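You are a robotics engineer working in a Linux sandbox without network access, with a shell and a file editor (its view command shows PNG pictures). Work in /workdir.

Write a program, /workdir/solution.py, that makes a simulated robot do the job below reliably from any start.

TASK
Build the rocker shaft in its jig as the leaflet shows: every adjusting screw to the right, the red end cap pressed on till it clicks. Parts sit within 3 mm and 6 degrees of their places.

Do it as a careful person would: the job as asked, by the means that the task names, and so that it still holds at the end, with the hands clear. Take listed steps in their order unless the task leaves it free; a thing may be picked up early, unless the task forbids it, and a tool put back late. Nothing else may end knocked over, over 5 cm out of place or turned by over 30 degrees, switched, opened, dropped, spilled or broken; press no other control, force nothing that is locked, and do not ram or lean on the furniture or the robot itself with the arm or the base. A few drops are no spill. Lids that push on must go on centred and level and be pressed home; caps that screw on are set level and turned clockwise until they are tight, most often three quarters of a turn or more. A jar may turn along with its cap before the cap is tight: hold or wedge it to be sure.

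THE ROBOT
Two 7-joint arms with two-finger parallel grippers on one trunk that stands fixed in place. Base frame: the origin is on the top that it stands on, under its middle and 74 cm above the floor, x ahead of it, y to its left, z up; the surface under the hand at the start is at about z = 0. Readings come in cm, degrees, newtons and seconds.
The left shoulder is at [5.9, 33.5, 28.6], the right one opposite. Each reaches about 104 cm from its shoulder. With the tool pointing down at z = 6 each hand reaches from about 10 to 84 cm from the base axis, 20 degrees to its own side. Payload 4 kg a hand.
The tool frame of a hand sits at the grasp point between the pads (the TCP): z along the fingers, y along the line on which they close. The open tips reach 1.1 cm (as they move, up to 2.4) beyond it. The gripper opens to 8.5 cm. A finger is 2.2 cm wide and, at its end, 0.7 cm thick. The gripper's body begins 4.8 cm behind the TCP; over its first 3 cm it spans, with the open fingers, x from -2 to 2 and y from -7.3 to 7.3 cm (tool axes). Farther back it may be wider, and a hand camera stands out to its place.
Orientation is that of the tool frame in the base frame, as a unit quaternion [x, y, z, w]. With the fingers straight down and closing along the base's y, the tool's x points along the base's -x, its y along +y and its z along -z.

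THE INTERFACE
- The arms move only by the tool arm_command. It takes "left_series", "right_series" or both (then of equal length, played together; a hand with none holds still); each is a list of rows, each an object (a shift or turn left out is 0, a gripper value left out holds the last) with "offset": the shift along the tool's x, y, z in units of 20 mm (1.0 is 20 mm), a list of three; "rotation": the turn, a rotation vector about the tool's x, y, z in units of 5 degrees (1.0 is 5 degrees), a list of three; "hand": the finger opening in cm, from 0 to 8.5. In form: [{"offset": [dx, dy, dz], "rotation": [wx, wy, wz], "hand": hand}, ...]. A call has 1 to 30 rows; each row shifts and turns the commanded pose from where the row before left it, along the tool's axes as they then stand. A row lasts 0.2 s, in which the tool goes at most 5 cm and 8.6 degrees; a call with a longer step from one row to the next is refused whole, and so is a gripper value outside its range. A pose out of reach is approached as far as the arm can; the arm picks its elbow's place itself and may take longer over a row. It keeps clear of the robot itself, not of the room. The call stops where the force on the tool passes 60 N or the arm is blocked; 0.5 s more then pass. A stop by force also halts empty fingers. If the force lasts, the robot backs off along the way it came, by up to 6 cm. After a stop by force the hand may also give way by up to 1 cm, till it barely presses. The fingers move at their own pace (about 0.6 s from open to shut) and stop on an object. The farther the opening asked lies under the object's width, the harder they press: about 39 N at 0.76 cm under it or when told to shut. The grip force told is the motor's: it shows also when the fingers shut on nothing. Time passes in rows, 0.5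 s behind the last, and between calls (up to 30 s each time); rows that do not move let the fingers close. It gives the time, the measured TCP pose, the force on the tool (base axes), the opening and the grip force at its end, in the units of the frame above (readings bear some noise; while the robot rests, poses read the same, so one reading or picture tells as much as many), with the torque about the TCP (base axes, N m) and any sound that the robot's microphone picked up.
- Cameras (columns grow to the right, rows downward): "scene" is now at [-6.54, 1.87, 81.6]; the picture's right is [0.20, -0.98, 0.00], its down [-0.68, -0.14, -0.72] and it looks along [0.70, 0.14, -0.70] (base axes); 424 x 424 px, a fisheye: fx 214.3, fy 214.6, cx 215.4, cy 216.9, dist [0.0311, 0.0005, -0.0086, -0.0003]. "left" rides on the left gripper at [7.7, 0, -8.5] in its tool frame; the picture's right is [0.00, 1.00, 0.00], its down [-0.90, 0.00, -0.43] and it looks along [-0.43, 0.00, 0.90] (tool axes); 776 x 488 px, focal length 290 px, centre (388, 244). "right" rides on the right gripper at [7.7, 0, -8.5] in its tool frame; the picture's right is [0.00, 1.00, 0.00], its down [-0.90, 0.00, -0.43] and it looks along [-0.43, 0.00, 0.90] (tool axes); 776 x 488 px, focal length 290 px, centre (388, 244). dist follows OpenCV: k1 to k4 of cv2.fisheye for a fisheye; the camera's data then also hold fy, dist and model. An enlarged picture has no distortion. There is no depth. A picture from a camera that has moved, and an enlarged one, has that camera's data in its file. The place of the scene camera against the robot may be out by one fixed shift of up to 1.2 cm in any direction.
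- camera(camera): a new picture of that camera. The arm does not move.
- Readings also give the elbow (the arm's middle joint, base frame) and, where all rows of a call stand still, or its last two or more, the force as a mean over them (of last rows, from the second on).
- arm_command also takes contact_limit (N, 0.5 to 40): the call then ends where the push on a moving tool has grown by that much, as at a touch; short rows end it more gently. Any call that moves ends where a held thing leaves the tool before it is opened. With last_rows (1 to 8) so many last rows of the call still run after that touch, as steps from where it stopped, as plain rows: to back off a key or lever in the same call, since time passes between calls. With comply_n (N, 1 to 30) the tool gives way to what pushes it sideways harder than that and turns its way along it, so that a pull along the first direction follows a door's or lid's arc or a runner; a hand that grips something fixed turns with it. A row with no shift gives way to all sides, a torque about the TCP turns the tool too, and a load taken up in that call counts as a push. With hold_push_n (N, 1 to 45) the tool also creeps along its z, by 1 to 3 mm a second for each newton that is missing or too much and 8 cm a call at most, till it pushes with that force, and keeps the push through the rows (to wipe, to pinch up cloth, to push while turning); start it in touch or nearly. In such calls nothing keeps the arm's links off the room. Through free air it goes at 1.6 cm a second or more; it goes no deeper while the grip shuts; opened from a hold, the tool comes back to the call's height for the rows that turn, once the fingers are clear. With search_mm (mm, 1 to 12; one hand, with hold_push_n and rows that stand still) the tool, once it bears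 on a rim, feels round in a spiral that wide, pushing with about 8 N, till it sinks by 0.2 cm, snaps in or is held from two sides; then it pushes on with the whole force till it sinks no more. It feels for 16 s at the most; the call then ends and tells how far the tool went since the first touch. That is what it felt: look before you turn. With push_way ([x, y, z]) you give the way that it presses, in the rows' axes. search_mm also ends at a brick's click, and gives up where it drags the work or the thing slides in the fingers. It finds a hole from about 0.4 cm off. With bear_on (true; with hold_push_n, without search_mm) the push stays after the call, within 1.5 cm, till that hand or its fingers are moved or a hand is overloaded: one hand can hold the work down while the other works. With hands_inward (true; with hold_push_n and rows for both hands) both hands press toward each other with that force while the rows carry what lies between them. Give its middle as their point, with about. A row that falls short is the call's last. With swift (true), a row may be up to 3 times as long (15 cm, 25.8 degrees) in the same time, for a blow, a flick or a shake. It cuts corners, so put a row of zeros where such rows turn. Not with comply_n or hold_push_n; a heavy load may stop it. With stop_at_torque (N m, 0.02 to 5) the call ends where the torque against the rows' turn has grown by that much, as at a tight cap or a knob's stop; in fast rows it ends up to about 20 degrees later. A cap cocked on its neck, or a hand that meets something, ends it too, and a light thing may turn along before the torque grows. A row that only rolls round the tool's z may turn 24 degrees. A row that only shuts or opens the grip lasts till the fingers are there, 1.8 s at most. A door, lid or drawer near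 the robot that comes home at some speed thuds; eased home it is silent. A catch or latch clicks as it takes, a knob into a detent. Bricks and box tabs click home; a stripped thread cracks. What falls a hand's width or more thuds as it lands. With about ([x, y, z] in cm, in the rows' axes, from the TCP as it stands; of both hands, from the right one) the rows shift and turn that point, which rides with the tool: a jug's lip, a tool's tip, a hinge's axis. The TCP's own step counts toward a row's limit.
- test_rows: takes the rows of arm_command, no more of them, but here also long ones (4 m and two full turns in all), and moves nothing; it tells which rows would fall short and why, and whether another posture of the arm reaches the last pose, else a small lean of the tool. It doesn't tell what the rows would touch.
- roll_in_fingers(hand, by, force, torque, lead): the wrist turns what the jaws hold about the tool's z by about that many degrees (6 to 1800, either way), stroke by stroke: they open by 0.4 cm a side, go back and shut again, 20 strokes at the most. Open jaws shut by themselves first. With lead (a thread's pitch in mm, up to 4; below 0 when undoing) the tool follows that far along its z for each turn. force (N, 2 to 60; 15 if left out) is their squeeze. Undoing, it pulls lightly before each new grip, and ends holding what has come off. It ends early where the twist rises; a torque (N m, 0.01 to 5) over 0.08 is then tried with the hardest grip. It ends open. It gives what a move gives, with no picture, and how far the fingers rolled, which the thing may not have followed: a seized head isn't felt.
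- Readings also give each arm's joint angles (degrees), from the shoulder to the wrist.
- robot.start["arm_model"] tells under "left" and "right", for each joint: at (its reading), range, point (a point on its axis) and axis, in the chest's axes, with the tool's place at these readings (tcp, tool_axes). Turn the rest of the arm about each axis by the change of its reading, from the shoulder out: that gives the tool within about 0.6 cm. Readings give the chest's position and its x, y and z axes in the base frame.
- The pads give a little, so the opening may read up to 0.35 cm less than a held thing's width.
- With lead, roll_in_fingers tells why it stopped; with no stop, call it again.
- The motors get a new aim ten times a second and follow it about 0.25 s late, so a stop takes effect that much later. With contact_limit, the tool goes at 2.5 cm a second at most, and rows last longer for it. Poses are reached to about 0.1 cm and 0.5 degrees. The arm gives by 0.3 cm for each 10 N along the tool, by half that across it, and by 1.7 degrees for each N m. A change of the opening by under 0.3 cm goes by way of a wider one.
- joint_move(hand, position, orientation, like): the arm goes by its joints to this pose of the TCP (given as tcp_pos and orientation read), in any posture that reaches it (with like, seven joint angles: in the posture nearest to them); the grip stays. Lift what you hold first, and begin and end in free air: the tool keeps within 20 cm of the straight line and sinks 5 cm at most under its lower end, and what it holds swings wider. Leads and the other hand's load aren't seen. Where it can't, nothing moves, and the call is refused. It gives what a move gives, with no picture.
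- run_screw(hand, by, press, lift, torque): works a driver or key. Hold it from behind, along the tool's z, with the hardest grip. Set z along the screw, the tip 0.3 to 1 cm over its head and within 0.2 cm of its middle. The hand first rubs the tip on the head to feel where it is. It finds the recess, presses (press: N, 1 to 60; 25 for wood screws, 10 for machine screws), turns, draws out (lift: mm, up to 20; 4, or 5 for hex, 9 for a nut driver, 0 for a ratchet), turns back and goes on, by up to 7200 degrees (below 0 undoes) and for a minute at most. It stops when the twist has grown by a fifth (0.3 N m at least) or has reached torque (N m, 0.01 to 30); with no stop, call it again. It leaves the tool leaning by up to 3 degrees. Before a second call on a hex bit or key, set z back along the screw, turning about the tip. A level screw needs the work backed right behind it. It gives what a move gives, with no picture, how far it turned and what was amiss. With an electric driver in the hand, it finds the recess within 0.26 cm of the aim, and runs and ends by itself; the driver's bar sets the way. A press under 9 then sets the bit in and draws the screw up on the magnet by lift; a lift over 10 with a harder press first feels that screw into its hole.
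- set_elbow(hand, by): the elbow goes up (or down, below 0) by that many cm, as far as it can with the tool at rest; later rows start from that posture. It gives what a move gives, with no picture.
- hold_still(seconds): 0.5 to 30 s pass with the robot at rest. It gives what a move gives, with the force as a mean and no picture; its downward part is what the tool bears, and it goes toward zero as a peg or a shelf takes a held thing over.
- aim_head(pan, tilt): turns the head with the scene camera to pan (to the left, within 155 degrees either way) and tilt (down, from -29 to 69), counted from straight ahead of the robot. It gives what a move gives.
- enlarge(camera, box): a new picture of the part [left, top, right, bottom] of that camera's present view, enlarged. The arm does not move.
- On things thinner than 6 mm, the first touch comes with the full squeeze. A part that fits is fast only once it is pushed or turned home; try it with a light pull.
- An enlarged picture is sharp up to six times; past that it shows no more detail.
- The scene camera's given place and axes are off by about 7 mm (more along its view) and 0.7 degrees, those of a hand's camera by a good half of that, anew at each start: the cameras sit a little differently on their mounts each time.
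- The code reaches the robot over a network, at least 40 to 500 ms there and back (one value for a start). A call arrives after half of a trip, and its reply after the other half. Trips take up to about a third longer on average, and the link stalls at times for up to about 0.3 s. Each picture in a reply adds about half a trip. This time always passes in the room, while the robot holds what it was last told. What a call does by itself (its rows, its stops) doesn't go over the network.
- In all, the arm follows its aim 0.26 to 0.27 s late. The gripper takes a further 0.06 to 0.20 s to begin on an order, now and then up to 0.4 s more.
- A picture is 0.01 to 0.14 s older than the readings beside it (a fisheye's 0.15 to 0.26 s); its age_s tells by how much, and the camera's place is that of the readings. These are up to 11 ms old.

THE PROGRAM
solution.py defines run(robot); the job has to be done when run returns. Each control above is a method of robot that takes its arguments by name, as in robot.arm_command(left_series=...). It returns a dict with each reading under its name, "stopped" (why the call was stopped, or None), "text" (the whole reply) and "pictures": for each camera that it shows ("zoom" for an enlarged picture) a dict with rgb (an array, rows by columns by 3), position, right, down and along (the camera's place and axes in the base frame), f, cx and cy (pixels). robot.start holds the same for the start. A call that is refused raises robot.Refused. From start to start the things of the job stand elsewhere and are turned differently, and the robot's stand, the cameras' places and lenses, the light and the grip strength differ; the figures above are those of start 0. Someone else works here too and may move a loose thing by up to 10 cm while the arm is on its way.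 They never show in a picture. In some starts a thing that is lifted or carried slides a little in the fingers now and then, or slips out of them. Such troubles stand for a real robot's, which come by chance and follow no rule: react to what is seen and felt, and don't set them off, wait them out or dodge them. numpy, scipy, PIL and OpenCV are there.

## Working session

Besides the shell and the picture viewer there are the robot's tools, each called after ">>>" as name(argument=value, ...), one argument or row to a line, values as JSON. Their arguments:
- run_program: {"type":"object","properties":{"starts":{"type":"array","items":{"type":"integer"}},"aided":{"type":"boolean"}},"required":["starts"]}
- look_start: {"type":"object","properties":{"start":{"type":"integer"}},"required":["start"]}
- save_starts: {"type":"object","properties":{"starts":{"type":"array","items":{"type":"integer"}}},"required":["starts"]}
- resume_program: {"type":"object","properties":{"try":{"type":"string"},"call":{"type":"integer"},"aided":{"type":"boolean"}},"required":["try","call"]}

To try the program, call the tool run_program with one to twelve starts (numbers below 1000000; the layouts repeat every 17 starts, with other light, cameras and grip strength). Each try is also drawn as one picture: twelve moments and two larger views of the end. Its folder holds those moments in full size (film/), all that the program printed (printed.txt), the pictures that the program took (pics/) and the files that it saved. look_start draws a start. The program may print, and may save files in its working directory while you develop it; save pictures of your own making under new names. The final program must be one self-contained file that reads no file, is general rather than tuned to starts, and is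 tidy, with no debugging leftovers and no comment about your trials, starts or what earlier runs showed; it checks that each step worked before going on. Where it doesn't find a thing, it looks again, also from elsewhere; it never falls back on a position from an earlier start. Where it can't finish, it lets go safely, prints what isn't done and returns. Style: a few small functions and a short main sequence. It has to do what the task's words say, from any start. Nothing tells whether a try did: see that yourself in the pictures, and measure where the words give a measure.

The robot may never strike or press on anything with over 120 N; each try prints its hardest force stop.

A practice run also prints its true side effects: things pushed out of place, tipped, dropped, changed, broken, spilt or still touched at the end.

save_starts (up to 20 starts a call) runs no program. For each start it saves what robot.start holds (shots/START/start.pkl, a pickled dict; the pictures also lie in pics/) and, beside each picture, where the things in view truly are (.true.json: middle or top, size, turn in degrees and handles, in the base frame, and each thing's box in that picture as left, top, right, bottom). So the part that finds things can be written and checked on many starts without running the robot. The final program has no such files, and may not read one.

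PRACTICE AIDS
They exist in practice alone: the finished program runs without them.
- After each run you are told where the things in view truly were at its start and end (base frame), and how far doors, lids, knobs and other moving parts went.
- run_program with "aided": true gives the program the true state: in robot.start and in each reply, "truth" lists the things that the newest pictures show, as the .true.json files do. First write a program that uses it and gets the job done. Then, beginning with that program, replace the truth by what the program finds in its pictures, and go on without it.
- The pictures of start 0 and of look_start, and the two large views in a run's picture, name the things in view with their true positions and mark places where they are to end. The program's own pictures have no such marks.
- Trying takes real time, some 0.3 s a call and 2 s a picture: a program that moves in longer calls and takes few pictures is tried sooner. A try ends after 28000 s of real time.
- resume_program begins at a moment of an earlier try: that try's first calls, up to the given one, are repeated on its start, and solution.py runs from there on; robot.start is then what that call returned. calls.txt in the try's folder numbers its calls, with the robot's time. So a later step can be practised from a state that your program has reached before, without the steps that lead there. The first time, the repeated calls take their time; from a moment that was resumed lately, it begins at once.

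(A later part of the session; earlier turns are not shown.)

View /workdir/view/a.png

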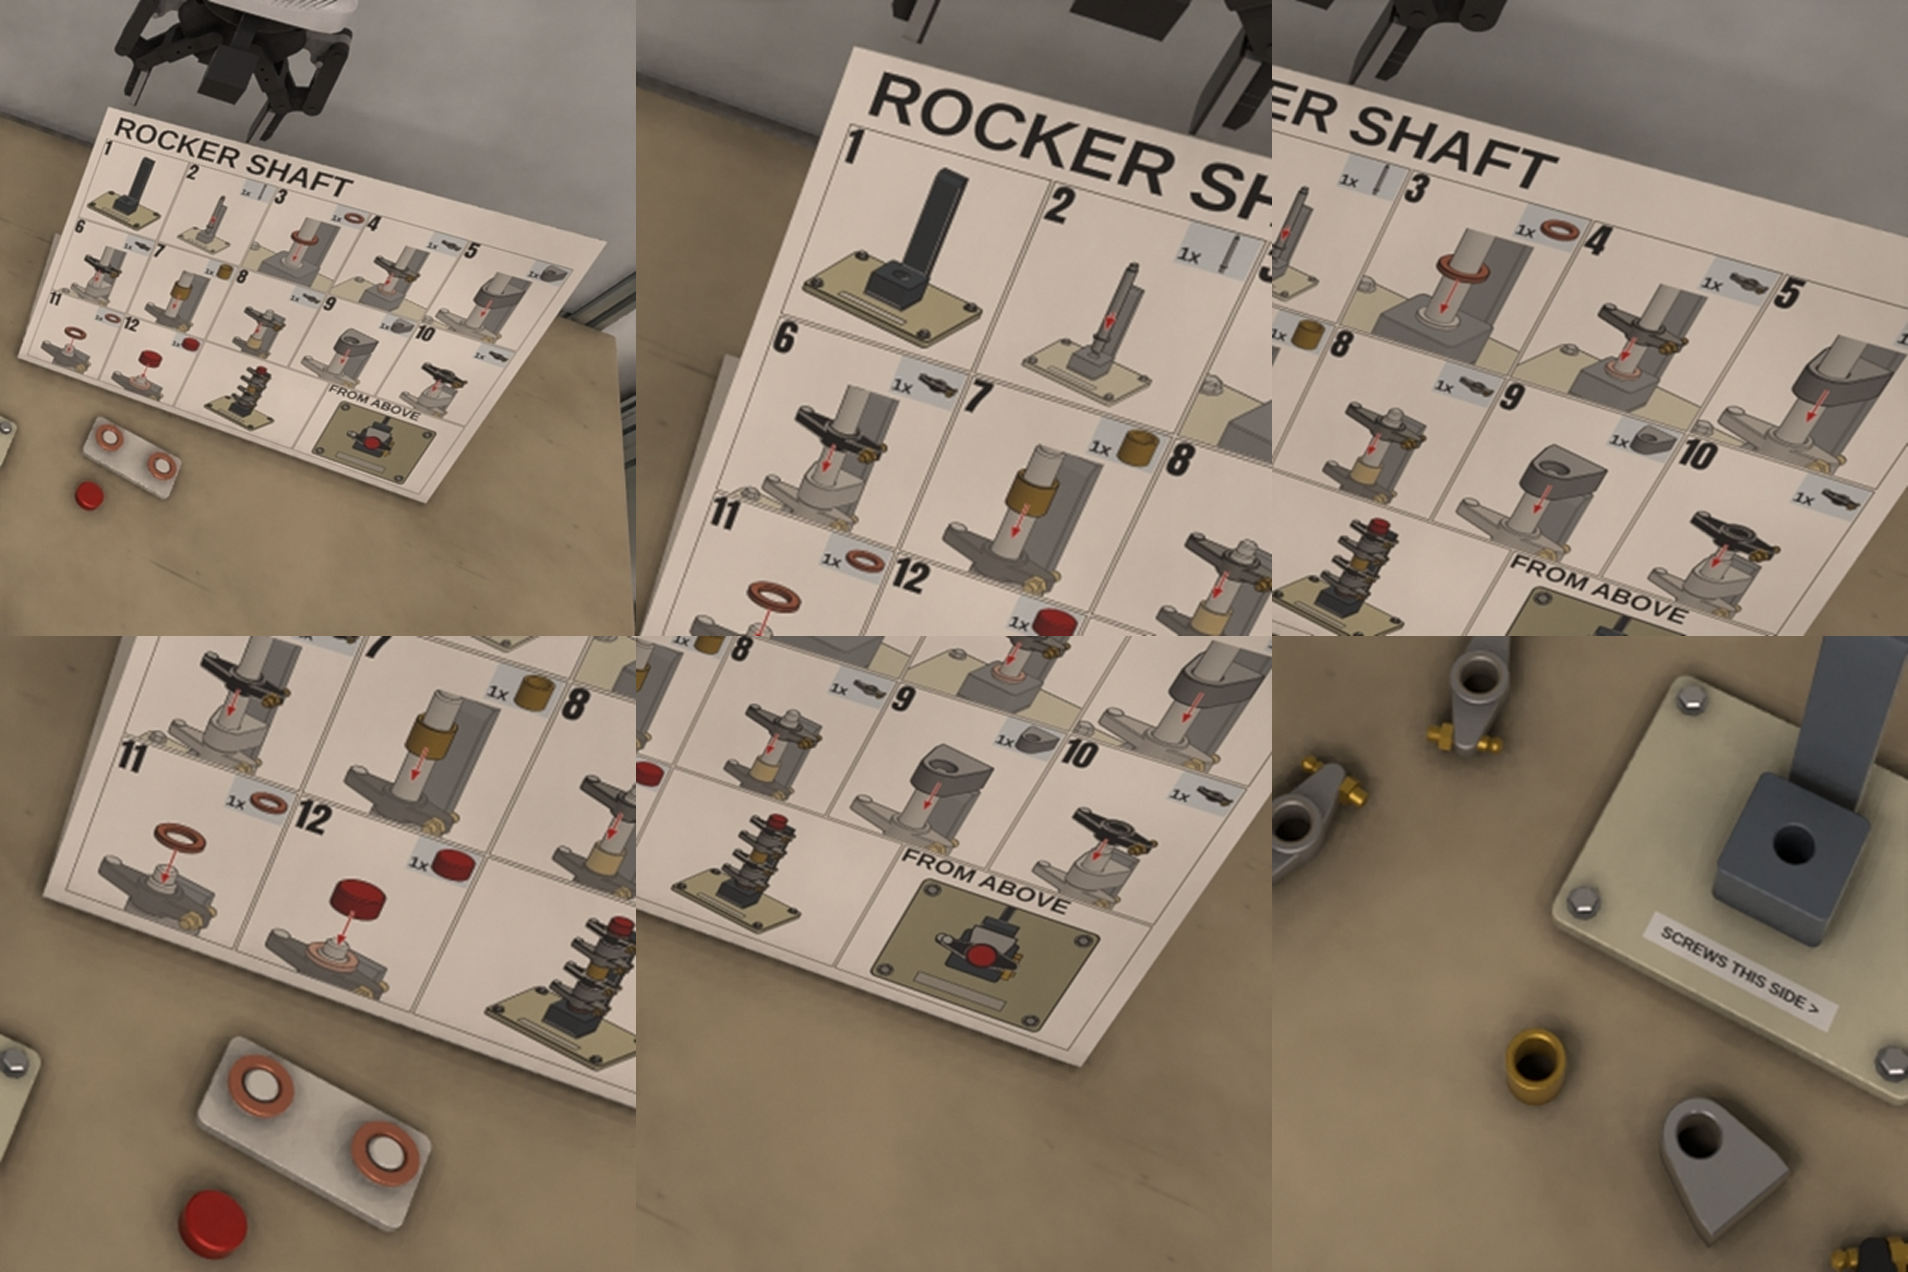

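```bash
cd /workdir; python3 -c "
import json,pickle
for s in range(17):
    d=json.load(open(f'shots/{s}/pics/000_scene.true.json'))['things']
    print(s,[t['name'].split()[0][:3]+t['name'].split()[-1][:3] for t in d], set(t['tilt'] for t in d), set((t['name'],tuple(t['size'])) for t in d)-set((t['name'],tuple(t['size'])) for t in json.load(open('shots/0/pics/000_scene.true.json'))['things']))
    st=pickle.load(open(f'shots/{s}/start.pkl','rb'))
    print('   ',st['left_joint angles'],st['right_joint angles'],st['left_orientation'],st['right_orientation'],st['chest position'],st['chest axes'][0],st['head pan, tilt'],st['pictures']['left']['f'],st['pictures']['right']['f'],st['arm_model']['left']['point'][:2])
"
cat > solution.py <<'EOF'
import numpy as np, cv2, time
from scipy.spatial.transform import Rotation as Rot
S={}
def upd(r):
    S.update({k:v for k,v in r.items()})
    return r
def pose(h):
    return np.array(S[h+'_tcp_pos']), Rot.from_quat(S[h+'_orientation']).as_matrix()
def rows(p0,R0,p1,R1,step=4.0,turn=8.0):
    rv=Rot.from_matrix(R0.T@R1).as_rotvec()
    n=int(max(1,np.ceil(np.linalg.norm(p1-p0)/step),np.ceil(np.degrees(np.linalg.norm(rv))/turn)))
    out=[];R=R0
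    for i in range(n):
        out.append({"offset":(R.T@(p1-p0)/n/2).tolist(),"rotation":(np.degrees(rv)/n/5).tolist()})
        R=R@Rot.from_rotvec(rv/n).as_matrix()
    return out
def go(robot,h,p,R):
    p=np.array(p,float)
    t=time.time()
    r=upd(robot.arm_command(**{h+'_series':rows(*pose(h),p,R)}))
    p1,R1=pose(h)
    print('go',r['stopped'],np.round(p1-p,3),np.round(np.degrees(Rot.from_matrix(R.T@R1).as_rotvec()),2),list(r['pictures']),time.time()-t)
    return r
def ori(yaw,tilt):
    return (Rot.from_euler('z',yaw,degrees=True)*Rot.from_euler('y',180-tilt,degrees=True)).as_matrix()
def zoom(robot,h,pt,size):
    p,R=pose(h)
    c=p+R@np.array([7.7,0,-8.5]); A=R@np.array([[0,1,0],[-.9027,0,-.4304],[-.4304,0,.9027]]).T
    v=A.T@(np.array(pt)-c); u=v[:2]/v[2]*290+[388,244]; w=max(size/v[2]*290/2,488/12)
    b=[u[0]-w*1.59,u[1]-w,u[0]+w*1.59,u[1]+w]
    t=time.time()
    r=robot.enlarge(camera=h,box=[float(x) for x in b]); print(r['text'],r['pictures']['zoom']['rgb'].shape,time.time()-t)
def run(robot):
    upd(robot.start)
    r=go(robot,'right',[36,-16,33],ori(0,0)); print(r['text'])
    r=go(robot,'right',[36,-17,30],ori(0,15))
    for y in (-4,-16,-28):
        for x,z in ((52.5,19),(47.5,11),(43.5,4)):
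            zoom(robot,'right',[x+(-16-y)*.087,y,z],11)
    go(robot,'right',[34,-17,30],ori(0,0))
    go(robot,'right',[34,-17,30],ori(0,0))
    r=robot.test_rows(right_series=rows(*pose('right'),np.array([10,-30,3.]),ori(0,0))); print(r)
    r=robot.joint_move(hand='right',position=[30,-20,25],orientation=Rot.from_matrix(ori(20,0)).as_quat().tolist()); print(r)
    r=robot.hold_still(seconds=1); print(r['text'])
    r=robot.aim_head(pan=0,tilt=60); print(r['text'],list(r['pictures']))
EOF
```

```text
0 ['rocsha', 'thrwas', 'inlroc', 'rocped', 'exhroc', 'spatub', 'inlroc', 'rocped', 'exhroc', 'thrwas', 'endcap', 'shahol', 'lealea', 'washol'] {0} set()
    [-8.3, 16.5, -43.7, 80.5, 11.4, 87.4, 145.2] [18.7, 10.4, -22.9, 82.1, 4.0, 88.3, 138.7] [0.0, 1.0, 0.0, 0.0] [0.0, 1.0, 0.0, 0.0] [0.03, -0.01, 28.59] [1.0, 0.0004, 0.0] [11.2, 44.2] 289.6 289.6 [[6.0, 33.0, -12.83], [5.92, 33.53, 0.0]]
1 ['rocsha', 'thrwas', 'inlroc', 'rocped', 'exhroc', 'spatub', 'inlroc', 'rocped', 'exhroc', 'thrwas', 'endcap', 'lealea', 'shahol', 'washol'] {0} set()
    [17.8, 12.7, -26.3, 85.1, 5.6, 83.6, 135.8] [-41.8, 31.3, -81.0, 82.4, 30.9, 91.7, 143.4] [0.0, 1.0, 0.0, 0.0] [0.0, 1.0, 0.0, 0.001] [-0.01, 0.01, 28.6] [1.0, 0.0004, 0.0] [-18.6, 68.8] 289.6 289.6 [[6.0, 33.0, -12.83], [6.16, 33.51, 0.0]]
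2 ['rocsha', 'thrwas', 'inlroc', 'rocped', 'exhroc', 'spatub', 'inlroc', 'rocped', 'exhroc', 'thrwas', 'endcap', 'shahol', 'washol', 'lealea'] {0} set()
    [120.4, -24.1, 95.7, 91.0, 24.0, 86.7, 154.4] [22.3, 23.3, -18.6, 62.6, 7.3, 95.2, 141.2] [0.0, 1.0, 0.0, 0.001] [0.0, 1.0, 0.0, 0.0] [0.01, -0.01, 28.6] [1.0, 0.0, 0.0] [35.5, 55.7] 289.6 289.6 [[6.0, 33.0, -12.83], [6.46, 32.73, 0.0]]
3 ['rocsha', 'thrwas', 'inlroc', 'rocped', 'exhroc', 'inlroc', 'rocped', 'exhroc', 'thrwas', 'endcap', 'lealea', 'washol', 'shahol', 'blubin'] {0} {('blue bench bin', (20.0, 14.0, 7.5))}
    [-0.2, 2.8, 20.2, 93.1, -1.0, 84.2, -159.5] [34.7, 28.4, -7.4, 57.1, 3.5, 94.7, 139.1] [0.0, 1.0, 0.0, 0.0] [0.0, 1.0, 0.0, 0.0] [0.01, -0.0, 28.57] [1.0, 0.0, 0.0] [29.0, 53.0] 289.6 289.6 [[6.0, 33.0, -12.83], [6.0, 33.54, 0.0]]
4 ['rocsha', 'thrwas', 'inlroc', 'rocped', 'exhroc', 'inlroc', 'rocped', 'exhroc', 'thrwas', 'endcap', 'lealea', 'shahol', 'washol'] {0} set()
    [45.8, 39.4, 2.8, 29.2, -2.0, 111.4, 135.6] [-0.3, 6.7, 32.7, 93.1, -3.7, 81.3, -146.6] [0.0, 1.0, -0.001, 0.0] [0.0, 1.0, 0.0, 0.0] [0.01, 0.01, 28.59] [1.0, 0.0, 0.0] [-4.2, 52.7] 289.6 289.6 [[6.0, 33.0, -12.83], [6.39, 33.37, 0.0]]
5 ['rocsha', 'thrwas', 'inlroc', 'rocped', 'exhroc', 'spatub', 'inlroc', 'rocped', 'exhroc', 'thrwas', 'endcap', 'washol', 'lealea', 'shahol'] {0} set()
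    [43.2, 35.5, -1.5, 42.1, 0.9, 102.4, 135.7] [5.4, 7.9, 36.5, 83.9, -4.7, 89.7, -149.1] [0.0, 1.0, 0.0, 0.0] [0.0, 1.0, 0.0, 0.0] [0.01, 0.0, 28.59] [1.0, 0.0, 0.0] [-9.0, 60.8] 289.6 289.6 [[6.0, 33.0, -12.83], [6.37, 33.39, 0.0]]
6 ['rocsha', 'thrwas', 'inlroc', 'rocped', 'exhroc', 'spatub', 'inlroc', 'rocped', 'exhroc', 'thrwas', 'endcap', 'lealea', 'shahol', 'washol'] {0} set()
    [23.2, 22.6, -15.3, 71.5, 5.8, 86.6, 142.2] [-34.1, 20.8, -73.2, 90.3, 20.0, 83.8, 139.7] [0.0, 1.0, 0.0, 0.0] [0.0, 1.0, 0.0, 0.0] [0.0, -0.02, 28.59] [1.0, 0.0004, 0.0] [-23.7, 68.8] 289.6 289.6 [[6.0, 33.0, -12.83], [6.21, 33.49, 0.0]]
7 ['rocsha', 'thrwas', 'inlroc', 'rocped', 'exhroc', 'inlroc', 'rocped', 'exhroc', 'thrwas', 'endcap', 'lealea', 'washol', 'shahol'] {0} set()
    [34.9, 10.5, -4.1, 77.6, 0.7, 91.9, 141.1] [-42.0, 33.4, -82.5, 85.1, 33.1, 90.0, 140.9] [0.0, 1.0, 0.0, 0.0] [0.0, 1.0, 0.0, 0.0] [-0.01, -0.0, 28.6] [1.0, 0.0004, 0.0] [-10.0, 64.8] 289.6 289.6 [[6.0, 33.0, -12.83], [6.31, 33.44, 0.0]]
8 ['rocsha', 'thrwas', 'inlroc', 'rocped', 'exhroc', 'inlroc', 'rocped', 'exhroc', 'thrwas', 'endcap', 'shahol', 'washol', 'lealea'] {0} set()
    [15.5, 9.2, -24.7, 84.8, 3.8, 86.9, 139.9] [8.4, 4.1, -25.6, 88.2, 1.8, 88.1, 146.0] [0.0, 1.0, 0.0, 0.0] [0.0, 1.0, 0.0, 0.0] [0.0, 0.0, 28.57] [1.0, 0.0004, 0.0] [-8.1, 65.4] 289.6 289.6 [[6.0, 33.0, -12.83], [6.14, 33.52, 0.0]]
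9 ['rocsha', 'thrwas', 'inlroc', 'rocped', 'exhroc', 'spatub', 'inlroc', 'rocped', 'exhroc', 'thrwas', 'endcap', 'washol', 'shahol', 'lealea'] {0} set()
    [14.4, 2.6, -17.5, 92.5, 0.8, 85.0, 148.1] [21.0, 10.8, -20.5, 84.9, 3.8, 84.9, 138.5] [0.0, 1.0, 0.0, 0.0] [0.0, 1.0, 0.0, 0.0] [-0.02, -0.0, 28.59] [1.0, 0.0, 0.0] [8.3, 47.9] 289.6 289.6 [[6.0, 33.0, -12.83], [6.13, 33.52, 0.0]]
10 ['rocsha', 'thrwas', 'inlroc', 'rocped', 'exhroc', 'spatub', 'inlroc', 'rocped', 'exhroc', 'thrwas', 'endcap', 'washol', 'lealea', 'shahol'] {0} set()
    [8.4, 5.5, -27.6, 80.7, 2.5, 94.5, 144.3] [33.0, 9.7, -5.4, 76.6, 0.9, 93.8, 141.7] [0.0, 1.0, 0.0, 0.0] [0.0, 1.0, 0.0, 0.0] [0.0, -0.02, 28.58] [1.0, 0.0, 0.0] [25.4, 68.8] 289.6 289.6 [[6.0, 33.0, -12.83], [6.08, 33.53, 0.0]]
11 ['rocsha', 'thrwas', 'inlroc', 'rocped', 'exhroc', 'spatub', 'inlroc', 'rocped', 'exhroc', 'thrwas', 'endcap', 'shahol', 'washol', 'lealea'] {0} set()
    [-41.4, 28.3, -88.2, 93.9, 28.4, 85.7, 131.1] [23.4, 11.6, -18.9, 83.1, 3.7, 85.9, 137.8] [0.0, 1.0, 0.0, 0.0] [0.0, 1.0, 0.0, 0.0] [0.0, -0.01, 28.57] [1.0, 0.0, 0.0] [-6.5, 58.0] 289.6 289.6 [[6.0, 33.0, -12.83], [5.64, 33.4, 0.0]]
12 ['rocsha', 'thrwas', 'inlroc', 'rocped', 'exhroc', 'spatub', 'inlroc', 'rocped', 'exhroc', 'thrwas', 'endcap', 'shahol', 'washol', 'lealea', 'blubin'] {0} {('blue bench bin', (20.0, 14.0, 7.5))}
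    [-35.7, 32.9, -75.1, 85.8, 31.8, 85.5, 140.6] [23.9, 12.0, -18.3, 87.8, 3.9, 80.7, 137.6] [0.0, 1.0, 0.0, 0.0] [0.0, 1.0, 0.0, 0.001] [0.0, 0.02, 28.56] [1.0, 0.0, 0.0] [0.0, 56.6] 289.6 289.6 [[6.0, 33.0, -12.83], [5.69, 33.44, 0.0]]
13 ['rocsha', 'thrwas', 'inlroc', 'rocped', 'exhroc', 'spatub', 'inlroc', 'rocped', 'exhroc', 'thrwas', 'endcap', 'shahol', 'lealea', 'washol'] {0} set()
    [-15.1, 22.8, -60.4, 80.5, 19.7, 87.9, 136.0] [-36.7, 23.0, -82.0, 82.3, 22.9, 94.0, 137.1] [-0.001, 1.0, 0.0, 0.0] [0.0, 1.0, 0.0, 0.0] [-0.01, -0.01, 28.58] [1.0, 0.0004, 0.0] [24.6, 68.2] 289.6 289.6 [[6.0, 33.0, -12.83], [5.86, 33.52, 0.0]]
14 ['rocsha', 'thrwas', 'inlroc', 'rocped', 'exhroc', 'spatub', 'inlroc', 'rocped', 'exhroc', 'thrwas', 'lealea', 'shahol', 'washol'] {0} set()
    [-3.9, 18.7, -40.7, 84.5, 12.2, 81.3, 142.8] [-39.1, 32.5, -77.0, 87.3, 31.7, 85.4, 141.5] [0.0, 1.0, 0.0, 0.0] [0.0, 1.0, 0.0, 0.0] [-0.01, -0.01, 28.57] [1.0, 0.0004, 0.0] [-28.0, 63.0] 289.6 289.6 [[6.0, 33.0, -12.83], [5.96, 33.54, 0.0]]
15 ['rocsha', 'thrwas', 'inlroc', 'rocped', 'exhroc', 'spatub', 'inlroc', 'rocped', 'exhroc', 'thrwas', 'endcap', 'lealea', 'washol', 'shahol'] {0} set()
    [-59.1, 31.2, -96.4, 82.2, 31.6, 99.9, 147.7] [24.9, 24.3, -16.2, 65.5, 6.6, 91.0, 140.4] [0.0, 1.0, 0.0, 0.001] [0.0, 1.0, 0.0, 0.0] [-0.0, 0.01, 28.58] [1.0, 0.0, 0.0] [0.8, 55.5] 289.6 289.6 [[6.0, 33.0, -12.83], [5.54, 33.28, 0.0]]
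16 ['rocsha', 'thrwas', 'inlroc', 'rocped', 'exhroc', 'spatub', 'inlroc', 'rocped', 'exhroc', 'thrwas', 'endcap', 'lealea', 'washol', 'shahol'] {0} set()
    [39.6, 50.1, -5.5, 31.9, 4.3, 98.0, 137.4] [6.0, 8.2, 36.8, 85.3, -4.9, 88.0, -149.3] [0.0, 1.0, 0.0, 0.0] [0.0, 1.0, 0.0, 0.0] [0.0, -0.0, 28.56] [1.0, 0.0, 0.0] [-30.9, 59.0] 289.6 289.6 [[6.0, 33.0, -12.83], [6.34, 33.41, 0.0]]
```

>>> run_program(
  starts=[3],
)

```text
start 3: the program ran to its end; ended at 15 s after 17 calls; force stops 0; side effects: none; picture: runs/003_start3/film.png
truly, at the start (base frame, cm): rocker shaft middle [43.8, 22.2, 9.1], turned -79.0 degrees; thrust washer middle [35.0, -7.7, 1.8], turned -95.0 degrees; inlet rocker middle [28.0, 24.4, 0.8], turned -163.0 degrees; rocker pedestal middle [14.4, 7.0, 1.0], turned 155.0 degrees; exhaust rocker middle [11.7, -1.4, 0.8], turned 33.0 degrees; inlet rocker middle [17.5, 27.8, 0.8], turned -6.0 degrees; rocker pedestal middle [16.3, -23.4, 1.0], turned -95.0 degrees; exhaust rocker middle [3.3, -14.0, 0.8], turned -117.0 degrees; thrust washer middle [34.5, -13.2, 1.8], turned -95.0 degrees; end cap middle [28.5, -7.8, 0.7], turned -14.0 degrees; leaflet middle [51.6, -15.9, 13.3], turned -85.0 degrees; washer holder middle [34.7, -10.4, 1.1], turned -95.0 degrees; shaft holder middle [43.8, 22.2, 1.5], turned -79.0 degrees; blue bench bin middle [64.0, 56.0, 3.8], turned -87.0 degrees
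truly, at the end (base frame, cm): rocker shaft middle [43.8, 22.2, 9.1], turned -79.0 degrees; thrust washer middle [35.0, -7.7, 1.8], turned -95.0 degrees; inlet rocker middle [28.0, 24.4, 0.8], turned -163.0 degrees; rocker pedestal middle [14.4, 7.0, 1.0], turned 155.0 degrees; exhaust rocker middle [11.7, -1.4, 0.8], turned 33.0 degrees; spacer tube middle [14.2, 14.3, 1.1], turned 50.0 degrees; inlet rocker middle [17.5, 27.8, 0.8], turned -6.0 degrees; rocker pedestal middle [16.3, -23.4, 1.0], turned -95.0 degrees; exhaust rocker middle [3.3, -14.0, 0.8], turned -117.0 degrees; thrust washer middle [34.5, -13.2, 1.8], turned -95.0 degrees; end cap middle [28.5, -7.8, 0.7], turned -14.0 degrees; washer holder middle [34.7, -10.4, 1.1], turned -95.0 degrees; leaflet middle [51.6, -15.9, 13.3], turned -85.0 degrees; shaft holder middle [43.8, 22.2, 1.5], turned -79.0 degrees; blue bench bin middle [64.0, 56.0, 3.8], turned -87.0 degrees
_joint angles: [128.1, -28.3, 73.4, 120.1, 28.8, 70.9, 133.0]\nright_elbow: [18.75, -47.35, 65.74]\nchest position: [0.01, -0.0, 28.57]\nchest axes: [[1.0, 0.0, 0.0], [0.0, 1.0, 0.0], [0.0, 0.0, 1.0]]\nhead pan, tilt: [29.0, 53.0]', 'time_s': 12.3, 'left_tcp_pos': [37.8, 43.91, 36.51], 'left_orientation': [0.0, 1.0, 0.0, 0.0], 'left_force': [-0.4, 0.6, 0.7], 'left_moment': [0.01, 0.02, 0.0], 'left_width': 8.54, 'left_grasp_force': 0.0, 'left_joint angles': [-0.2, 2.8, 20.2, 93.1, -1.0, 84.2, -159.5], 'left_elbow': [8.42, 33.36, 70.67], 'right_tcp_pos': [29.99, -19.98, 25.02], 'right_orientation': [-0.173, 0.985, 0.001, 0.001], 'right_force': [-0.4, -0.1, -0.5], 'right_moment': [-0.01, 0.03, -0.01], 'right_width': 8.53, 'right_grasp_force': 0.0, 'right_joint angles': [128.1, -28.3, 73.4, 120.1, 28.8, 70.9, 133.0], 'right_elbow': [18.75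, -47.35, 65.74], 'chest position': [0.01, -0.0, 28.57], 'chest axes': [[1.0, 0.0, 0.0], [0.0, 1.0, 0.0], [0.0, 0.0, 1.0]], 'head pan, tilt': [29.0, 53.0], 'pictures': {}}
time_s: 13.8
left_tcp_pos: [37.8, 43.91, 36.51]
left_orientation: [0.0, 1.0, 0.0, 0.0]
left_force: [-0.4, 0.1, -0.2]
left_mean force: [0.07, -0.18, 0.23]
left_moment: [0.05, -0.01, 0.0]
left_width: 8.54
left_grasp_force: 0.1
left_joint angles: [-0.2, 2.8, 20.2, 93.1, -1.0, 84.2, -159.5]
left_elbow: [8.42, 33.36, 70.67]
right_tcp_pos: [30.0, -19.99, 25.04]
right_orientation: [-0.173, 0.985, 0.0, 0.002]
right_force: [-0.8, 1.3, 0.7]
right_mean force: [-0.14, -0.26, -0.11]
right_moment: [0.03, 0.0, 0.01]
right_width: 8.53
right_grasp_force: 0.1
right_joint angles: [128.0, -28.3, 73.4, 120.1, 28.8, 70.9, 133.0]
right_elbow: [18.59, -47.8, 65.61]
chest position: [0.01, -0.0, 28.57]
chest axes: [[1.0, 0.0, 0.0], [0.0, 1.0, 0.0], [0.0, 0.0, 1.0]]
head pan, tilt: [29.0, 53.0]
time_s: 15.2
left_tcp_pos: [37.8, 43.91, 36.51]
left_orientation: [0.0, 1.0, 0.0, 0.0]
left_force: [-0.4, 0.0, -0.3]
left_moment: [0.0, 0.01, 0.02]
left_width: 8.54
left_grasp_force: 0.1
left_joint angles: [-0.2, 2.8, 20.2, 93.1, -1.0, 84.2, -159.5]
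left_elbow: [8.42, 33.36, 70.67]
right_tcp_pos: [30.0, -19.99, 25.04]
right_orientation: [-0.173, 0.985, 0.0, 0.002]
right_force: [0.6, -0.1, 0.1]
right_moment: [0.01, 0.0, 0.03]
right_width: 8.53
right_grasp_force: 0.0
right_joint angles: [128.0, -28.3, 73.4, 120.1, 28.8, 70.9, 133.0]
right_elbow: [18.59, -47.8, 65.61]
chest position: [0.01, -0.0, 28.57]
chest axes: [[1.0, 0.0, 0.0], [0.0, 1.0, 0.0], [0.0, 0.0, 1.0]]
head pan, tilt: [0.0, 60.0] []
```

```bash
cd /workdir; head -45 runs/003_start3/printed.txt | cut -c1-600; ls runs/003_start3/pics; cat runs/003_start3/calls.txt; python3 -c "
import cv2,numpy as np,glob
f=sorted(glob.glob('runs/003_start3/pics/*zoom.png'))
ims=[cv2.resize(cv2.rotate(cv2.imread(x),cv2.ROTATE_180),(660,415),interpolation=cv2.INTER_AREA) for x in f]
cv2.imwrite('view/a.png',np.hstack([np.vstack(ims[i*3:i*3+3]) for i in range(3)]))
"
```

```text
go None [0.01 0.1  0.16] [0. 0. 0.] [] 1.778836727142334
time_s: 2.4
left_tcp_pos: [37.8, 43.92, 36.51]
left_orientation: [0.0, 1.0, 0.0, 0.0]
left_force: [0.5, 0.0, 0.2]
left_moment: [-0.01, -0.02, 0.01]
left_width: 8.54
left_grasp_force: 0.0
left_joint angles: [-0.2, 2.8, 20.2, 93.1, -1.0, 84.2, -159.5]
left_elbow: [8.19, 33.4, 70.88]
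right_tcp_pos: [36.01, -15.9, 33.16]
right_orientation: [0.0, 1.0, 0.0, 0.0]
right_force: [0.3, 0.2, -0.5]
right_moment: [0.0, 0.05, 0.0]
right_width: 8.53
right_grasp_force: 0.1
right_joint angles: [22.8, 5.4, -7.4, 96.4, 0.7, 78.3, 149.7]
right_elbow: [9.79, -32.07, 70.38]
right joints allow a turn about the tool's z of: [320.0, -20.0]
chest position: [0.01, -0.0, 28.57]
chest axes: [[1.0, 0.0, 0.0], [0.0, 1.0, 0.0], [0.0, 0.0, 1.0]]
head pan, tilt: [29.0, 53.0]
go None [-0.04 -0.11 -0.07] [0.14 0.07 0.21] [] 1.2200958728790283
4.48 times; it has an f, cx and cy of its own (488, 776, 3) 1.071686029434204
4.92 times; it has an f, cx and cy of its own (488, 776, 3) 0.8310751914978027
5.33 times; it has an f, cx and cy of its own (488, 776, 3) 0.8057196140289307
4.59 times; it has an f, cx and cy of its own (488, 776, 3) 2.2399849891662598
5.03 times; it has an f, cx and cy of its own (488, 776, 3) 1.012162208557129
5.45 times; it has an f, cx and cy of its own (488, 776, 3) 0.8197360038757324
4.71 times; it has an f, cx and cy of its own (488, 776, 3) 0.8598270416259766
5.14 times; it has an f, cx and cy of its own (488, 776, 3) 0.716618537902832
5.56 times; it has an f, cx and cy of its own (488, 776, 3) 0.7696154117584229
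go None [ 0.11  0.   -0.11] [-0.11 -0.23 -0.11] [] 1.155705451965332
go None [-0.07 -0.09  0.  ] [-0.   -0.11 -0.11] [] 0.5890271663665771
{'stopped': None, 'text': 'right hand would fall short: row 6, 7, 8, 9, 10 (row 6: joint 4 at its end (1 is at the shoulder); short by 1.5 cm and 0.0 degrees; no clear posture reaches the last pose from here)', 'right hand would fall short': 'row 6, 7, 8, 9, 10 (row 6: joint 4 at its end (1 is at the shoulder); short by 1.5 cm and 0.0 degrees; no clear posture reaches the last pose from here)', 'pictures': {}}
{'stopped': None, 'text': 'time_s: 12.3\nleft_tcp_pos: [37.8, 43.91, 36.51]\nleft_orientation: [0.0, 1.0, 0.0, 0.0]\nleft_force: [-0.4, 0.6, 0.7]\nleft_moment: [0.01, 0.02, 0.0]\nleft_width: 8.54\nleft_grasp_force: 0.0\nleft_joint angles: [-0.2, 2.8, 20.2, 93.1, -1.0, 84.2, -159.5]\nleft_elbow: [8.42, 33.36, 70.67]\nright_tcp_pos: [29.99, -19.98, 25.02]\nright_orientation: [-0.173, 0.985, 0.001, 0.001]\nright_force: [-0.4, -0.1, -0.5]\nright_moment: [-0.01, 0.03, -0.01]\nright_width: 8.53\nright_grasp_force: 0.0\nright_joint angles: [128.1, -28.3, 73.4, 120.1, 28.8, 70.9, 133.0]\nright_elbow: 
time_s: 13.8
left_tcp_pos: [37.8, 43.91, 36.51]
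left_orientation: [0.0, 1.0, 0.0, 0.0]
left_force: [-0.4, 0.1, -0.2]
left_mean force: [0.07, -0.18, 0.23]
left_moment: [0.05, -0.01, 0.0]
left_width: 8.54
left_grasp_force: 0.1
left_joint angles: [-0.2, 2.8, 20.2, 93.1, -1.0, 84.2, -159.5]
000_left.json
000_left.png
000_right.json
000_right.png
000_scene.json
000_scene.png
003_zoom.json
003_zoom.png
004_zoom.json
004_zoom.png
005_zoom.json
005_zoom.png
006_zoom.json
006_zoom.png
007_zoom.json
007_zoom.png
008_zoom.json
008_zoom.png
009_zoom.json
009_zoom.png
010_zoom.json
010_zoom.png
011_zoom.json
011_zoom.png
1 2.4 s arm_command
2 4.1 s arm_command
3 4.2 s enlarge
4 4.3 s enlarge
5 4.4 s enlarge
6 4.5 s enlarge
7 4.6 s enlarge
8 4.8 s enlarge
9 4.9 s enlarge
10 5.0 s enlarge
11 5.1 s enlarge
12 6.1 s arm_command
13 6.9 s arm_command
14 6.9 s test_rows
15 12.3 s joint_move
16 13.8 s hold_still
17 15.2 s aim_head
```

View /workdir/view/a.png

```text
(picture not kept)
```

View /workdir/runs/003_start3/film.png

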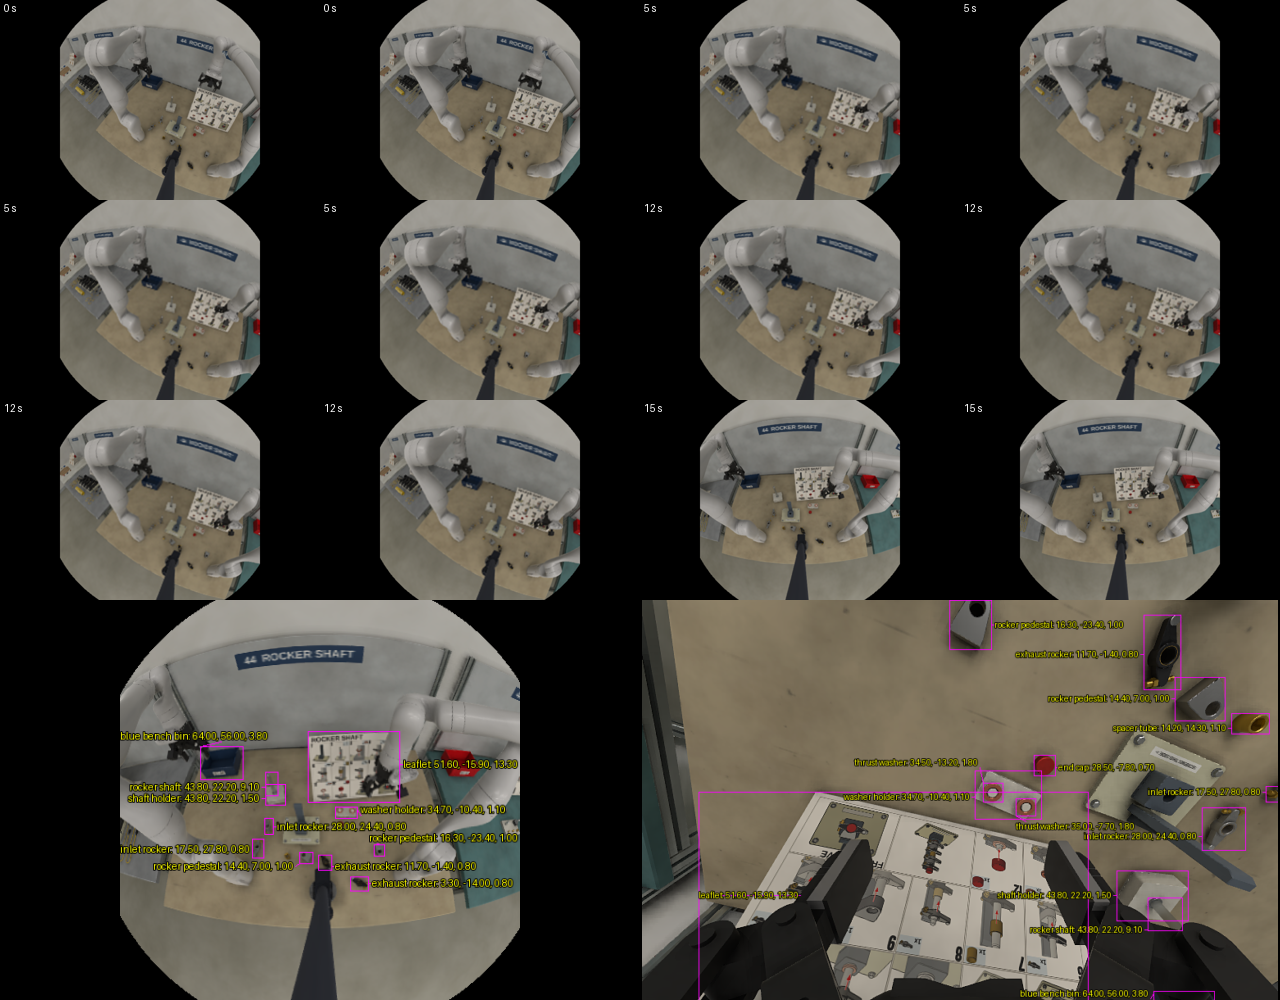

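```bash
cd /workdir; ls; python3 - <<'EOF'
import pickle,numpy as np
from scipy.spatial.transform import Rotation as Rot
np.set_printoptions(precision=3,suppress=True,linewidth=160)
# take the arm model back to zero angles to see its structure
for s in (0,3,4,9):
  d=pickle.load(open(f'shots/{s}/start.pkl','rb'))
  for h in ('left','right'):
    m=d['arm_model'][h]; P=np.array(m['point']);A=np.array(m['axis']);q=np.radians(m['at']);t=np.array(m['tcp']);T=np.array(m['tool_axes']).T
    print(s,h,'tcp model - reading',t+d['chest position']-np.array(d[h+'_tcp_pos']), np.array(m['at'])-d[h+'_joint angles'])
    for i in range(7):
        R=Rot.from_rotvec(-q[i]*A[i]/np.linalg.norm(A[i])).as_matrix()
        P[i+1:]=(P[i+1:]-P[i])@R.T+P[i]; A[i+1:]=A[i+1:]@R.T; t=R@(t-P[i])+P[i]; T=R@T
    if s in(0,3): print(np.hstack([P,A]),t,T,sep='\n')
EOF
```

```text
pics
runs
shots
solution.py
start0
view
0 left tcp model - reading [ 0.05 -0.04  0.  ] [-0.01  0.03 -0.05  0.05 -0.05  0.02  0.02]
[[  6.     33.    -12.83    0.      0.     -1.   ]
 [  5.997  33.536  -0.      0.      1.      0.   ]
 [  5.997  34.178  21.039  -0.     -0.      1.   ]
 [  5.993  33.54   42.083   0.      1.      0.   ]
 [  5.993  32.903  62.932  -0.      0.      1.   ]
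 [  5.993  32.88   73.523  -0.      1.     -0.   ]
 [  5.989  32.867  90.273  -0.     -0.      1.   ]]
[  5.99   32.868 104.473]
[[-1.  0. -0.]
 [-0. -1. -0.]
 [-0. -0.  1.]]
0 right tcp model - reading [ 0.03 -0.02  0.  ] [-0.03 -0.04  0.02  0.01  0.01  0.04 -0.01]
[[  6.    -33.    -12.83    0.      0.      1.   ]
 [  5.998 -33.538   0.      0.      1.      0.   ]
 [  5.999 -34.173  21.043   0.     -0.     -1.   ]
 [  5.995 -33.532  42.081  -0.      1.     -0.   ]
 [  5.993 -32.903  62.922   0.     -0.     -1.   ]
 [  5.994 -32.883  73.519  -0.      1.      0.   ]
 [  5.993 -32.869  90.259   0.      0.     -1.   ]]
[  5.991 -32.88  104.469]
[[-1. -0. -0.]
 [ 0. -1. -0.]
 [-0. -0.  1.]]
3 left tcp model - reading [ 0.02  0.   -0.01] [-0.05 -0.02 -0.03  0.01  0.05  0.04 -0.02]
[[  6.     33.    -12.83    0.      0.     -1.   ]
 [  6.002  33.54    0.      0.      1.      0.   ]
 [  6.004  34.176  21.045   0.     -0.      1.   ]
 [  6.003  33.542  42.08    0.      1.     -0.   ]
 [  6.006  32.903  62.923   0.     -0.      1.   ]
 [  6.     32.883  73.515   0.      1.      0.   ]
 [  6.006  32.868  90.265   0.      0.      1.   ]]
[  6.008  32.875 104.465]
[[-1. -0.  0.]
 [ 0. -1.  0.]
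 [ 0.  0.  1.]]
3 right tcp model - reading [0.03 0.   0.01] [-0.02  0.03  0.02 -0.04  0.02  0.    0.01]
[[  6.    -33.    -12.83    0.      0.      1.   ]
 [  6.005 -33.538   0.     -0.      1.      0.   ]
 [  6.003 -34.18   21.036  -0.      0.     -1.   ]
 [  6.    -33.536  42.072  -0.      1.      0.   ]
 [  5.997 -32.901  62.921  -0.      0.     -1.   ]
 [  5.995 -32.887  73.512  -0.      1.      0.   ]
 [  5.99  -32.868  90.262  -0.      0.     -1.   ]]
[  5.99  -32.87  104.462]
[[-1. -0.  0.]
 [ 0. -1. -0.]
 [ 0. -0.  1.]]
4 left tcp model - reading [0.03 0.   0.01] [ 0.   -0.03  0.02  0.    0.04 -0.04  0.03]
4 right tcp model - reading [ 0.    0.   -0.01] [ 0.03  0.05  0.03 -0.03  0.01 -0.04 -0.05]
9 left tcp model - reading [-0.01  0.    0.03] [-0.04  0.04 -0.02 -0.04  0.    0.02 -0.04]
9 right tcp model - reading [-0.02  0.    0.  ] [ 0.02  0.05  0.   -0.01 -0.01  0.05 -0.02]
```

```bash
mkdir -p /workdir/dev; cd /workdir; cat > dev/xlib.py <<'EOF'
import numpy as np, cv2, time, pickle, os
from scipy.spatial.transform import Rotation as Rot
np.set_printoptions(precision=3,suppress=True,linewidth=160)
S={}; RB=[None]; SHOTS=[]
CAM_P=np.array([7.7,0,-8.5]); CAM_R=np.array([[0,1,0],[-.9027,0,-.4304],[-.4304,0,.9027]]).T
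def init(robot):
    RB[0]=robot; S.update(robot.start)
def upd(r):
    S.update(r); return r
def pose(h):
    return np.array(S[h+'_tcp_pos']), Rot.from_quat(S[h+'_orientation']).as_matrix()
def rows(p0,R0,p1,R1,step=4.0,turn=8.0):
    rv=Rot.from_matrix(R0.T@R1).as_rotvec()
    n=int(max(1,np.ceil(np.linalg.norm(p1-p0)/step),np.ceil(np.degrees(np.linalg.norm(rv))/turn)))
    out=[];R=R0
    for i in range(n):
        out.append({"offset":(R.T@(p1-p0)/n/2).tolist(),"rotation":(np.degrees(rv)/n/5).tolist()})
        R=R@Rot.from_rotvec(rv/n).as_matrix()
    return out
def go(h,p,R,step=4.0,turn=8.0,**kw):
    p=np.array(p,float); rs=rows(*pose(h),p,R,step,turn)
    for i in range(0,len(rs),30):
        r=upd(RB[0].arm_command(**{h+'_series':rs[i:i+30]},**kw))
        if r['stopped']: break
    p1,R1=pose(h)
    print('go',h,p,r['stopped'],np.round(p1-p,2),np.round(np.degrees(Rot.from_matrix(R.T@R1).as_rotvec()),2),S[h+'_joint angles'],S[h+'_force'],r.get('sound',''))
    return r
def grip(h,w):
    r=upd(RB[0].arm_command(**{h+'_series':[{'hand':w}]})); print('grip',w,S[h+'_width'],S[h+'_grasp_force']); return r
def ori(yaw,tilt=0):
    # yaw 0: camera towards -x; tilt>0 leans the fingers away from the camera's side
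    return (Rot.from_euler('z',yaw,degrees=True)*Rot.from_euler('y',180-tilt,degrees=True)).as_matrix()
def keep(pic,tag,h):
    d=dict(pic); d['tag']=tag; d['hand']=h; d['S']={k:v for k,v in S.items() if k not in('pictures','text','arm_model')}; SHOTS.append(d); return d
def snap(h,tag=''):
    r=RB[0].camera(camera=h); S['truth']=r.get('truth'); return keep(r['pictures'][h],tag,h)
def zoom(h,pt,size,tag=''):
    p,R=pose(h)
    c=p+R@CAM_P; A=R@CAM_R
    v=A.T@(np.array(pt)-c); u=v[:2]/v[2]*290+[388,244]; w=min(244,max(size/v[2]*290/2,488/12))
    u=np.clip(u,[w*1.59,w],[776-w*1.59,488-w])
    b=[u[0]-w*1.59,u[1]-w,u[0]+w*1.59,u[1]+w]
    r=RB[0].enlarge(camera=h,box=[float(x) for x in b]); S['truth']=r.get('truth')
    return keep(r['pictures']['zoom'],tag,h)
def lookat(h,pt,dist,yaw,tilt,off=20):
    # camera at dist from pt, pt 'off' degrees above the picture's middle
    R=ori(yaw,tilt); d=R@CAM_R@np.array([0,-np.sin(np.radians(off)),np.cos(np.radians(off))])
    return go(h,np.array(pt)-dist*d-R@CAM_P,R)
def save(name):
    pickle.dump(SHOTS,open(name,'wb'))
def things(name):
    return [t for t in RB[0].start['truth'] if t['name']==name]
EOF
cat > dev/x1.py <<'EOF'
def run(robot):
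    init(robot); print(os.getcwd())
    go('right',[36,-25,38],ori(0))
    go('left',[36,10,36],ori(0)); snap('left','over')
    J=np.array([29.5,3.5,3.5])
    go('left',[36,6,30],ori(0)); zoom('left',J,16,'jig')
    go('left',[30,6,26],ori(0,20)); zoom('left',J+[0,0,5],22,'jig')
    go('left',[28,14,28],ori(-45,15)); zoom('left',J+[0,0,5],22,'jig')
    go('left',[30,16,28],ori(-90,15)); zoom('left',J+[0,0,5],22,'jig')
    go('left',[36,12,30],ori(-135,10)); zoom('left',J+[0,0,5],22,'jig')
    go('left',[28,3.5,28],ori(-180,0)); zoom('left',J+[0,0,5],22,'jig')
    for n,pt in (('inlet',[38.6,19.3,.8]),('ped',[34.6,28.9,1]),('spacer',[51.5,21,1.1])):
        for yaw,tilt in ((-180,0),(-90,0),(-90,25)):
            lookat('left',pt,32,yaw,tilt); zoom('left',pt,9,n)
    lookat('left',[49.6,12.1,9],30,-90,35);zoom('left',[49.6,12.1,9],22,'shaft');zoom('left',[49.6,12.1,17],4,'shaft');zoom('left',[49.6,12.1,3],6,'shaft')
    go('left',[45,22,36],ori(-90,0))
    go('right',[36,-20,30],ori(0))
    for n,pt in (('exh',[23.4,-17.8,.8]),('cap',[30.1,-8.8,.7]),('wash',[36,-19.3,2])):
        for yaw,tilt in ((0,0),(0,20),(80,15)):
            lookat('right',pt,30,yaw,tilt); zoom('right',pt,9,n)
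    save('x1.pkl')
EOF
cat dev/xlib.py dev/x1.py > solution.py
```

```text
(no output)
```

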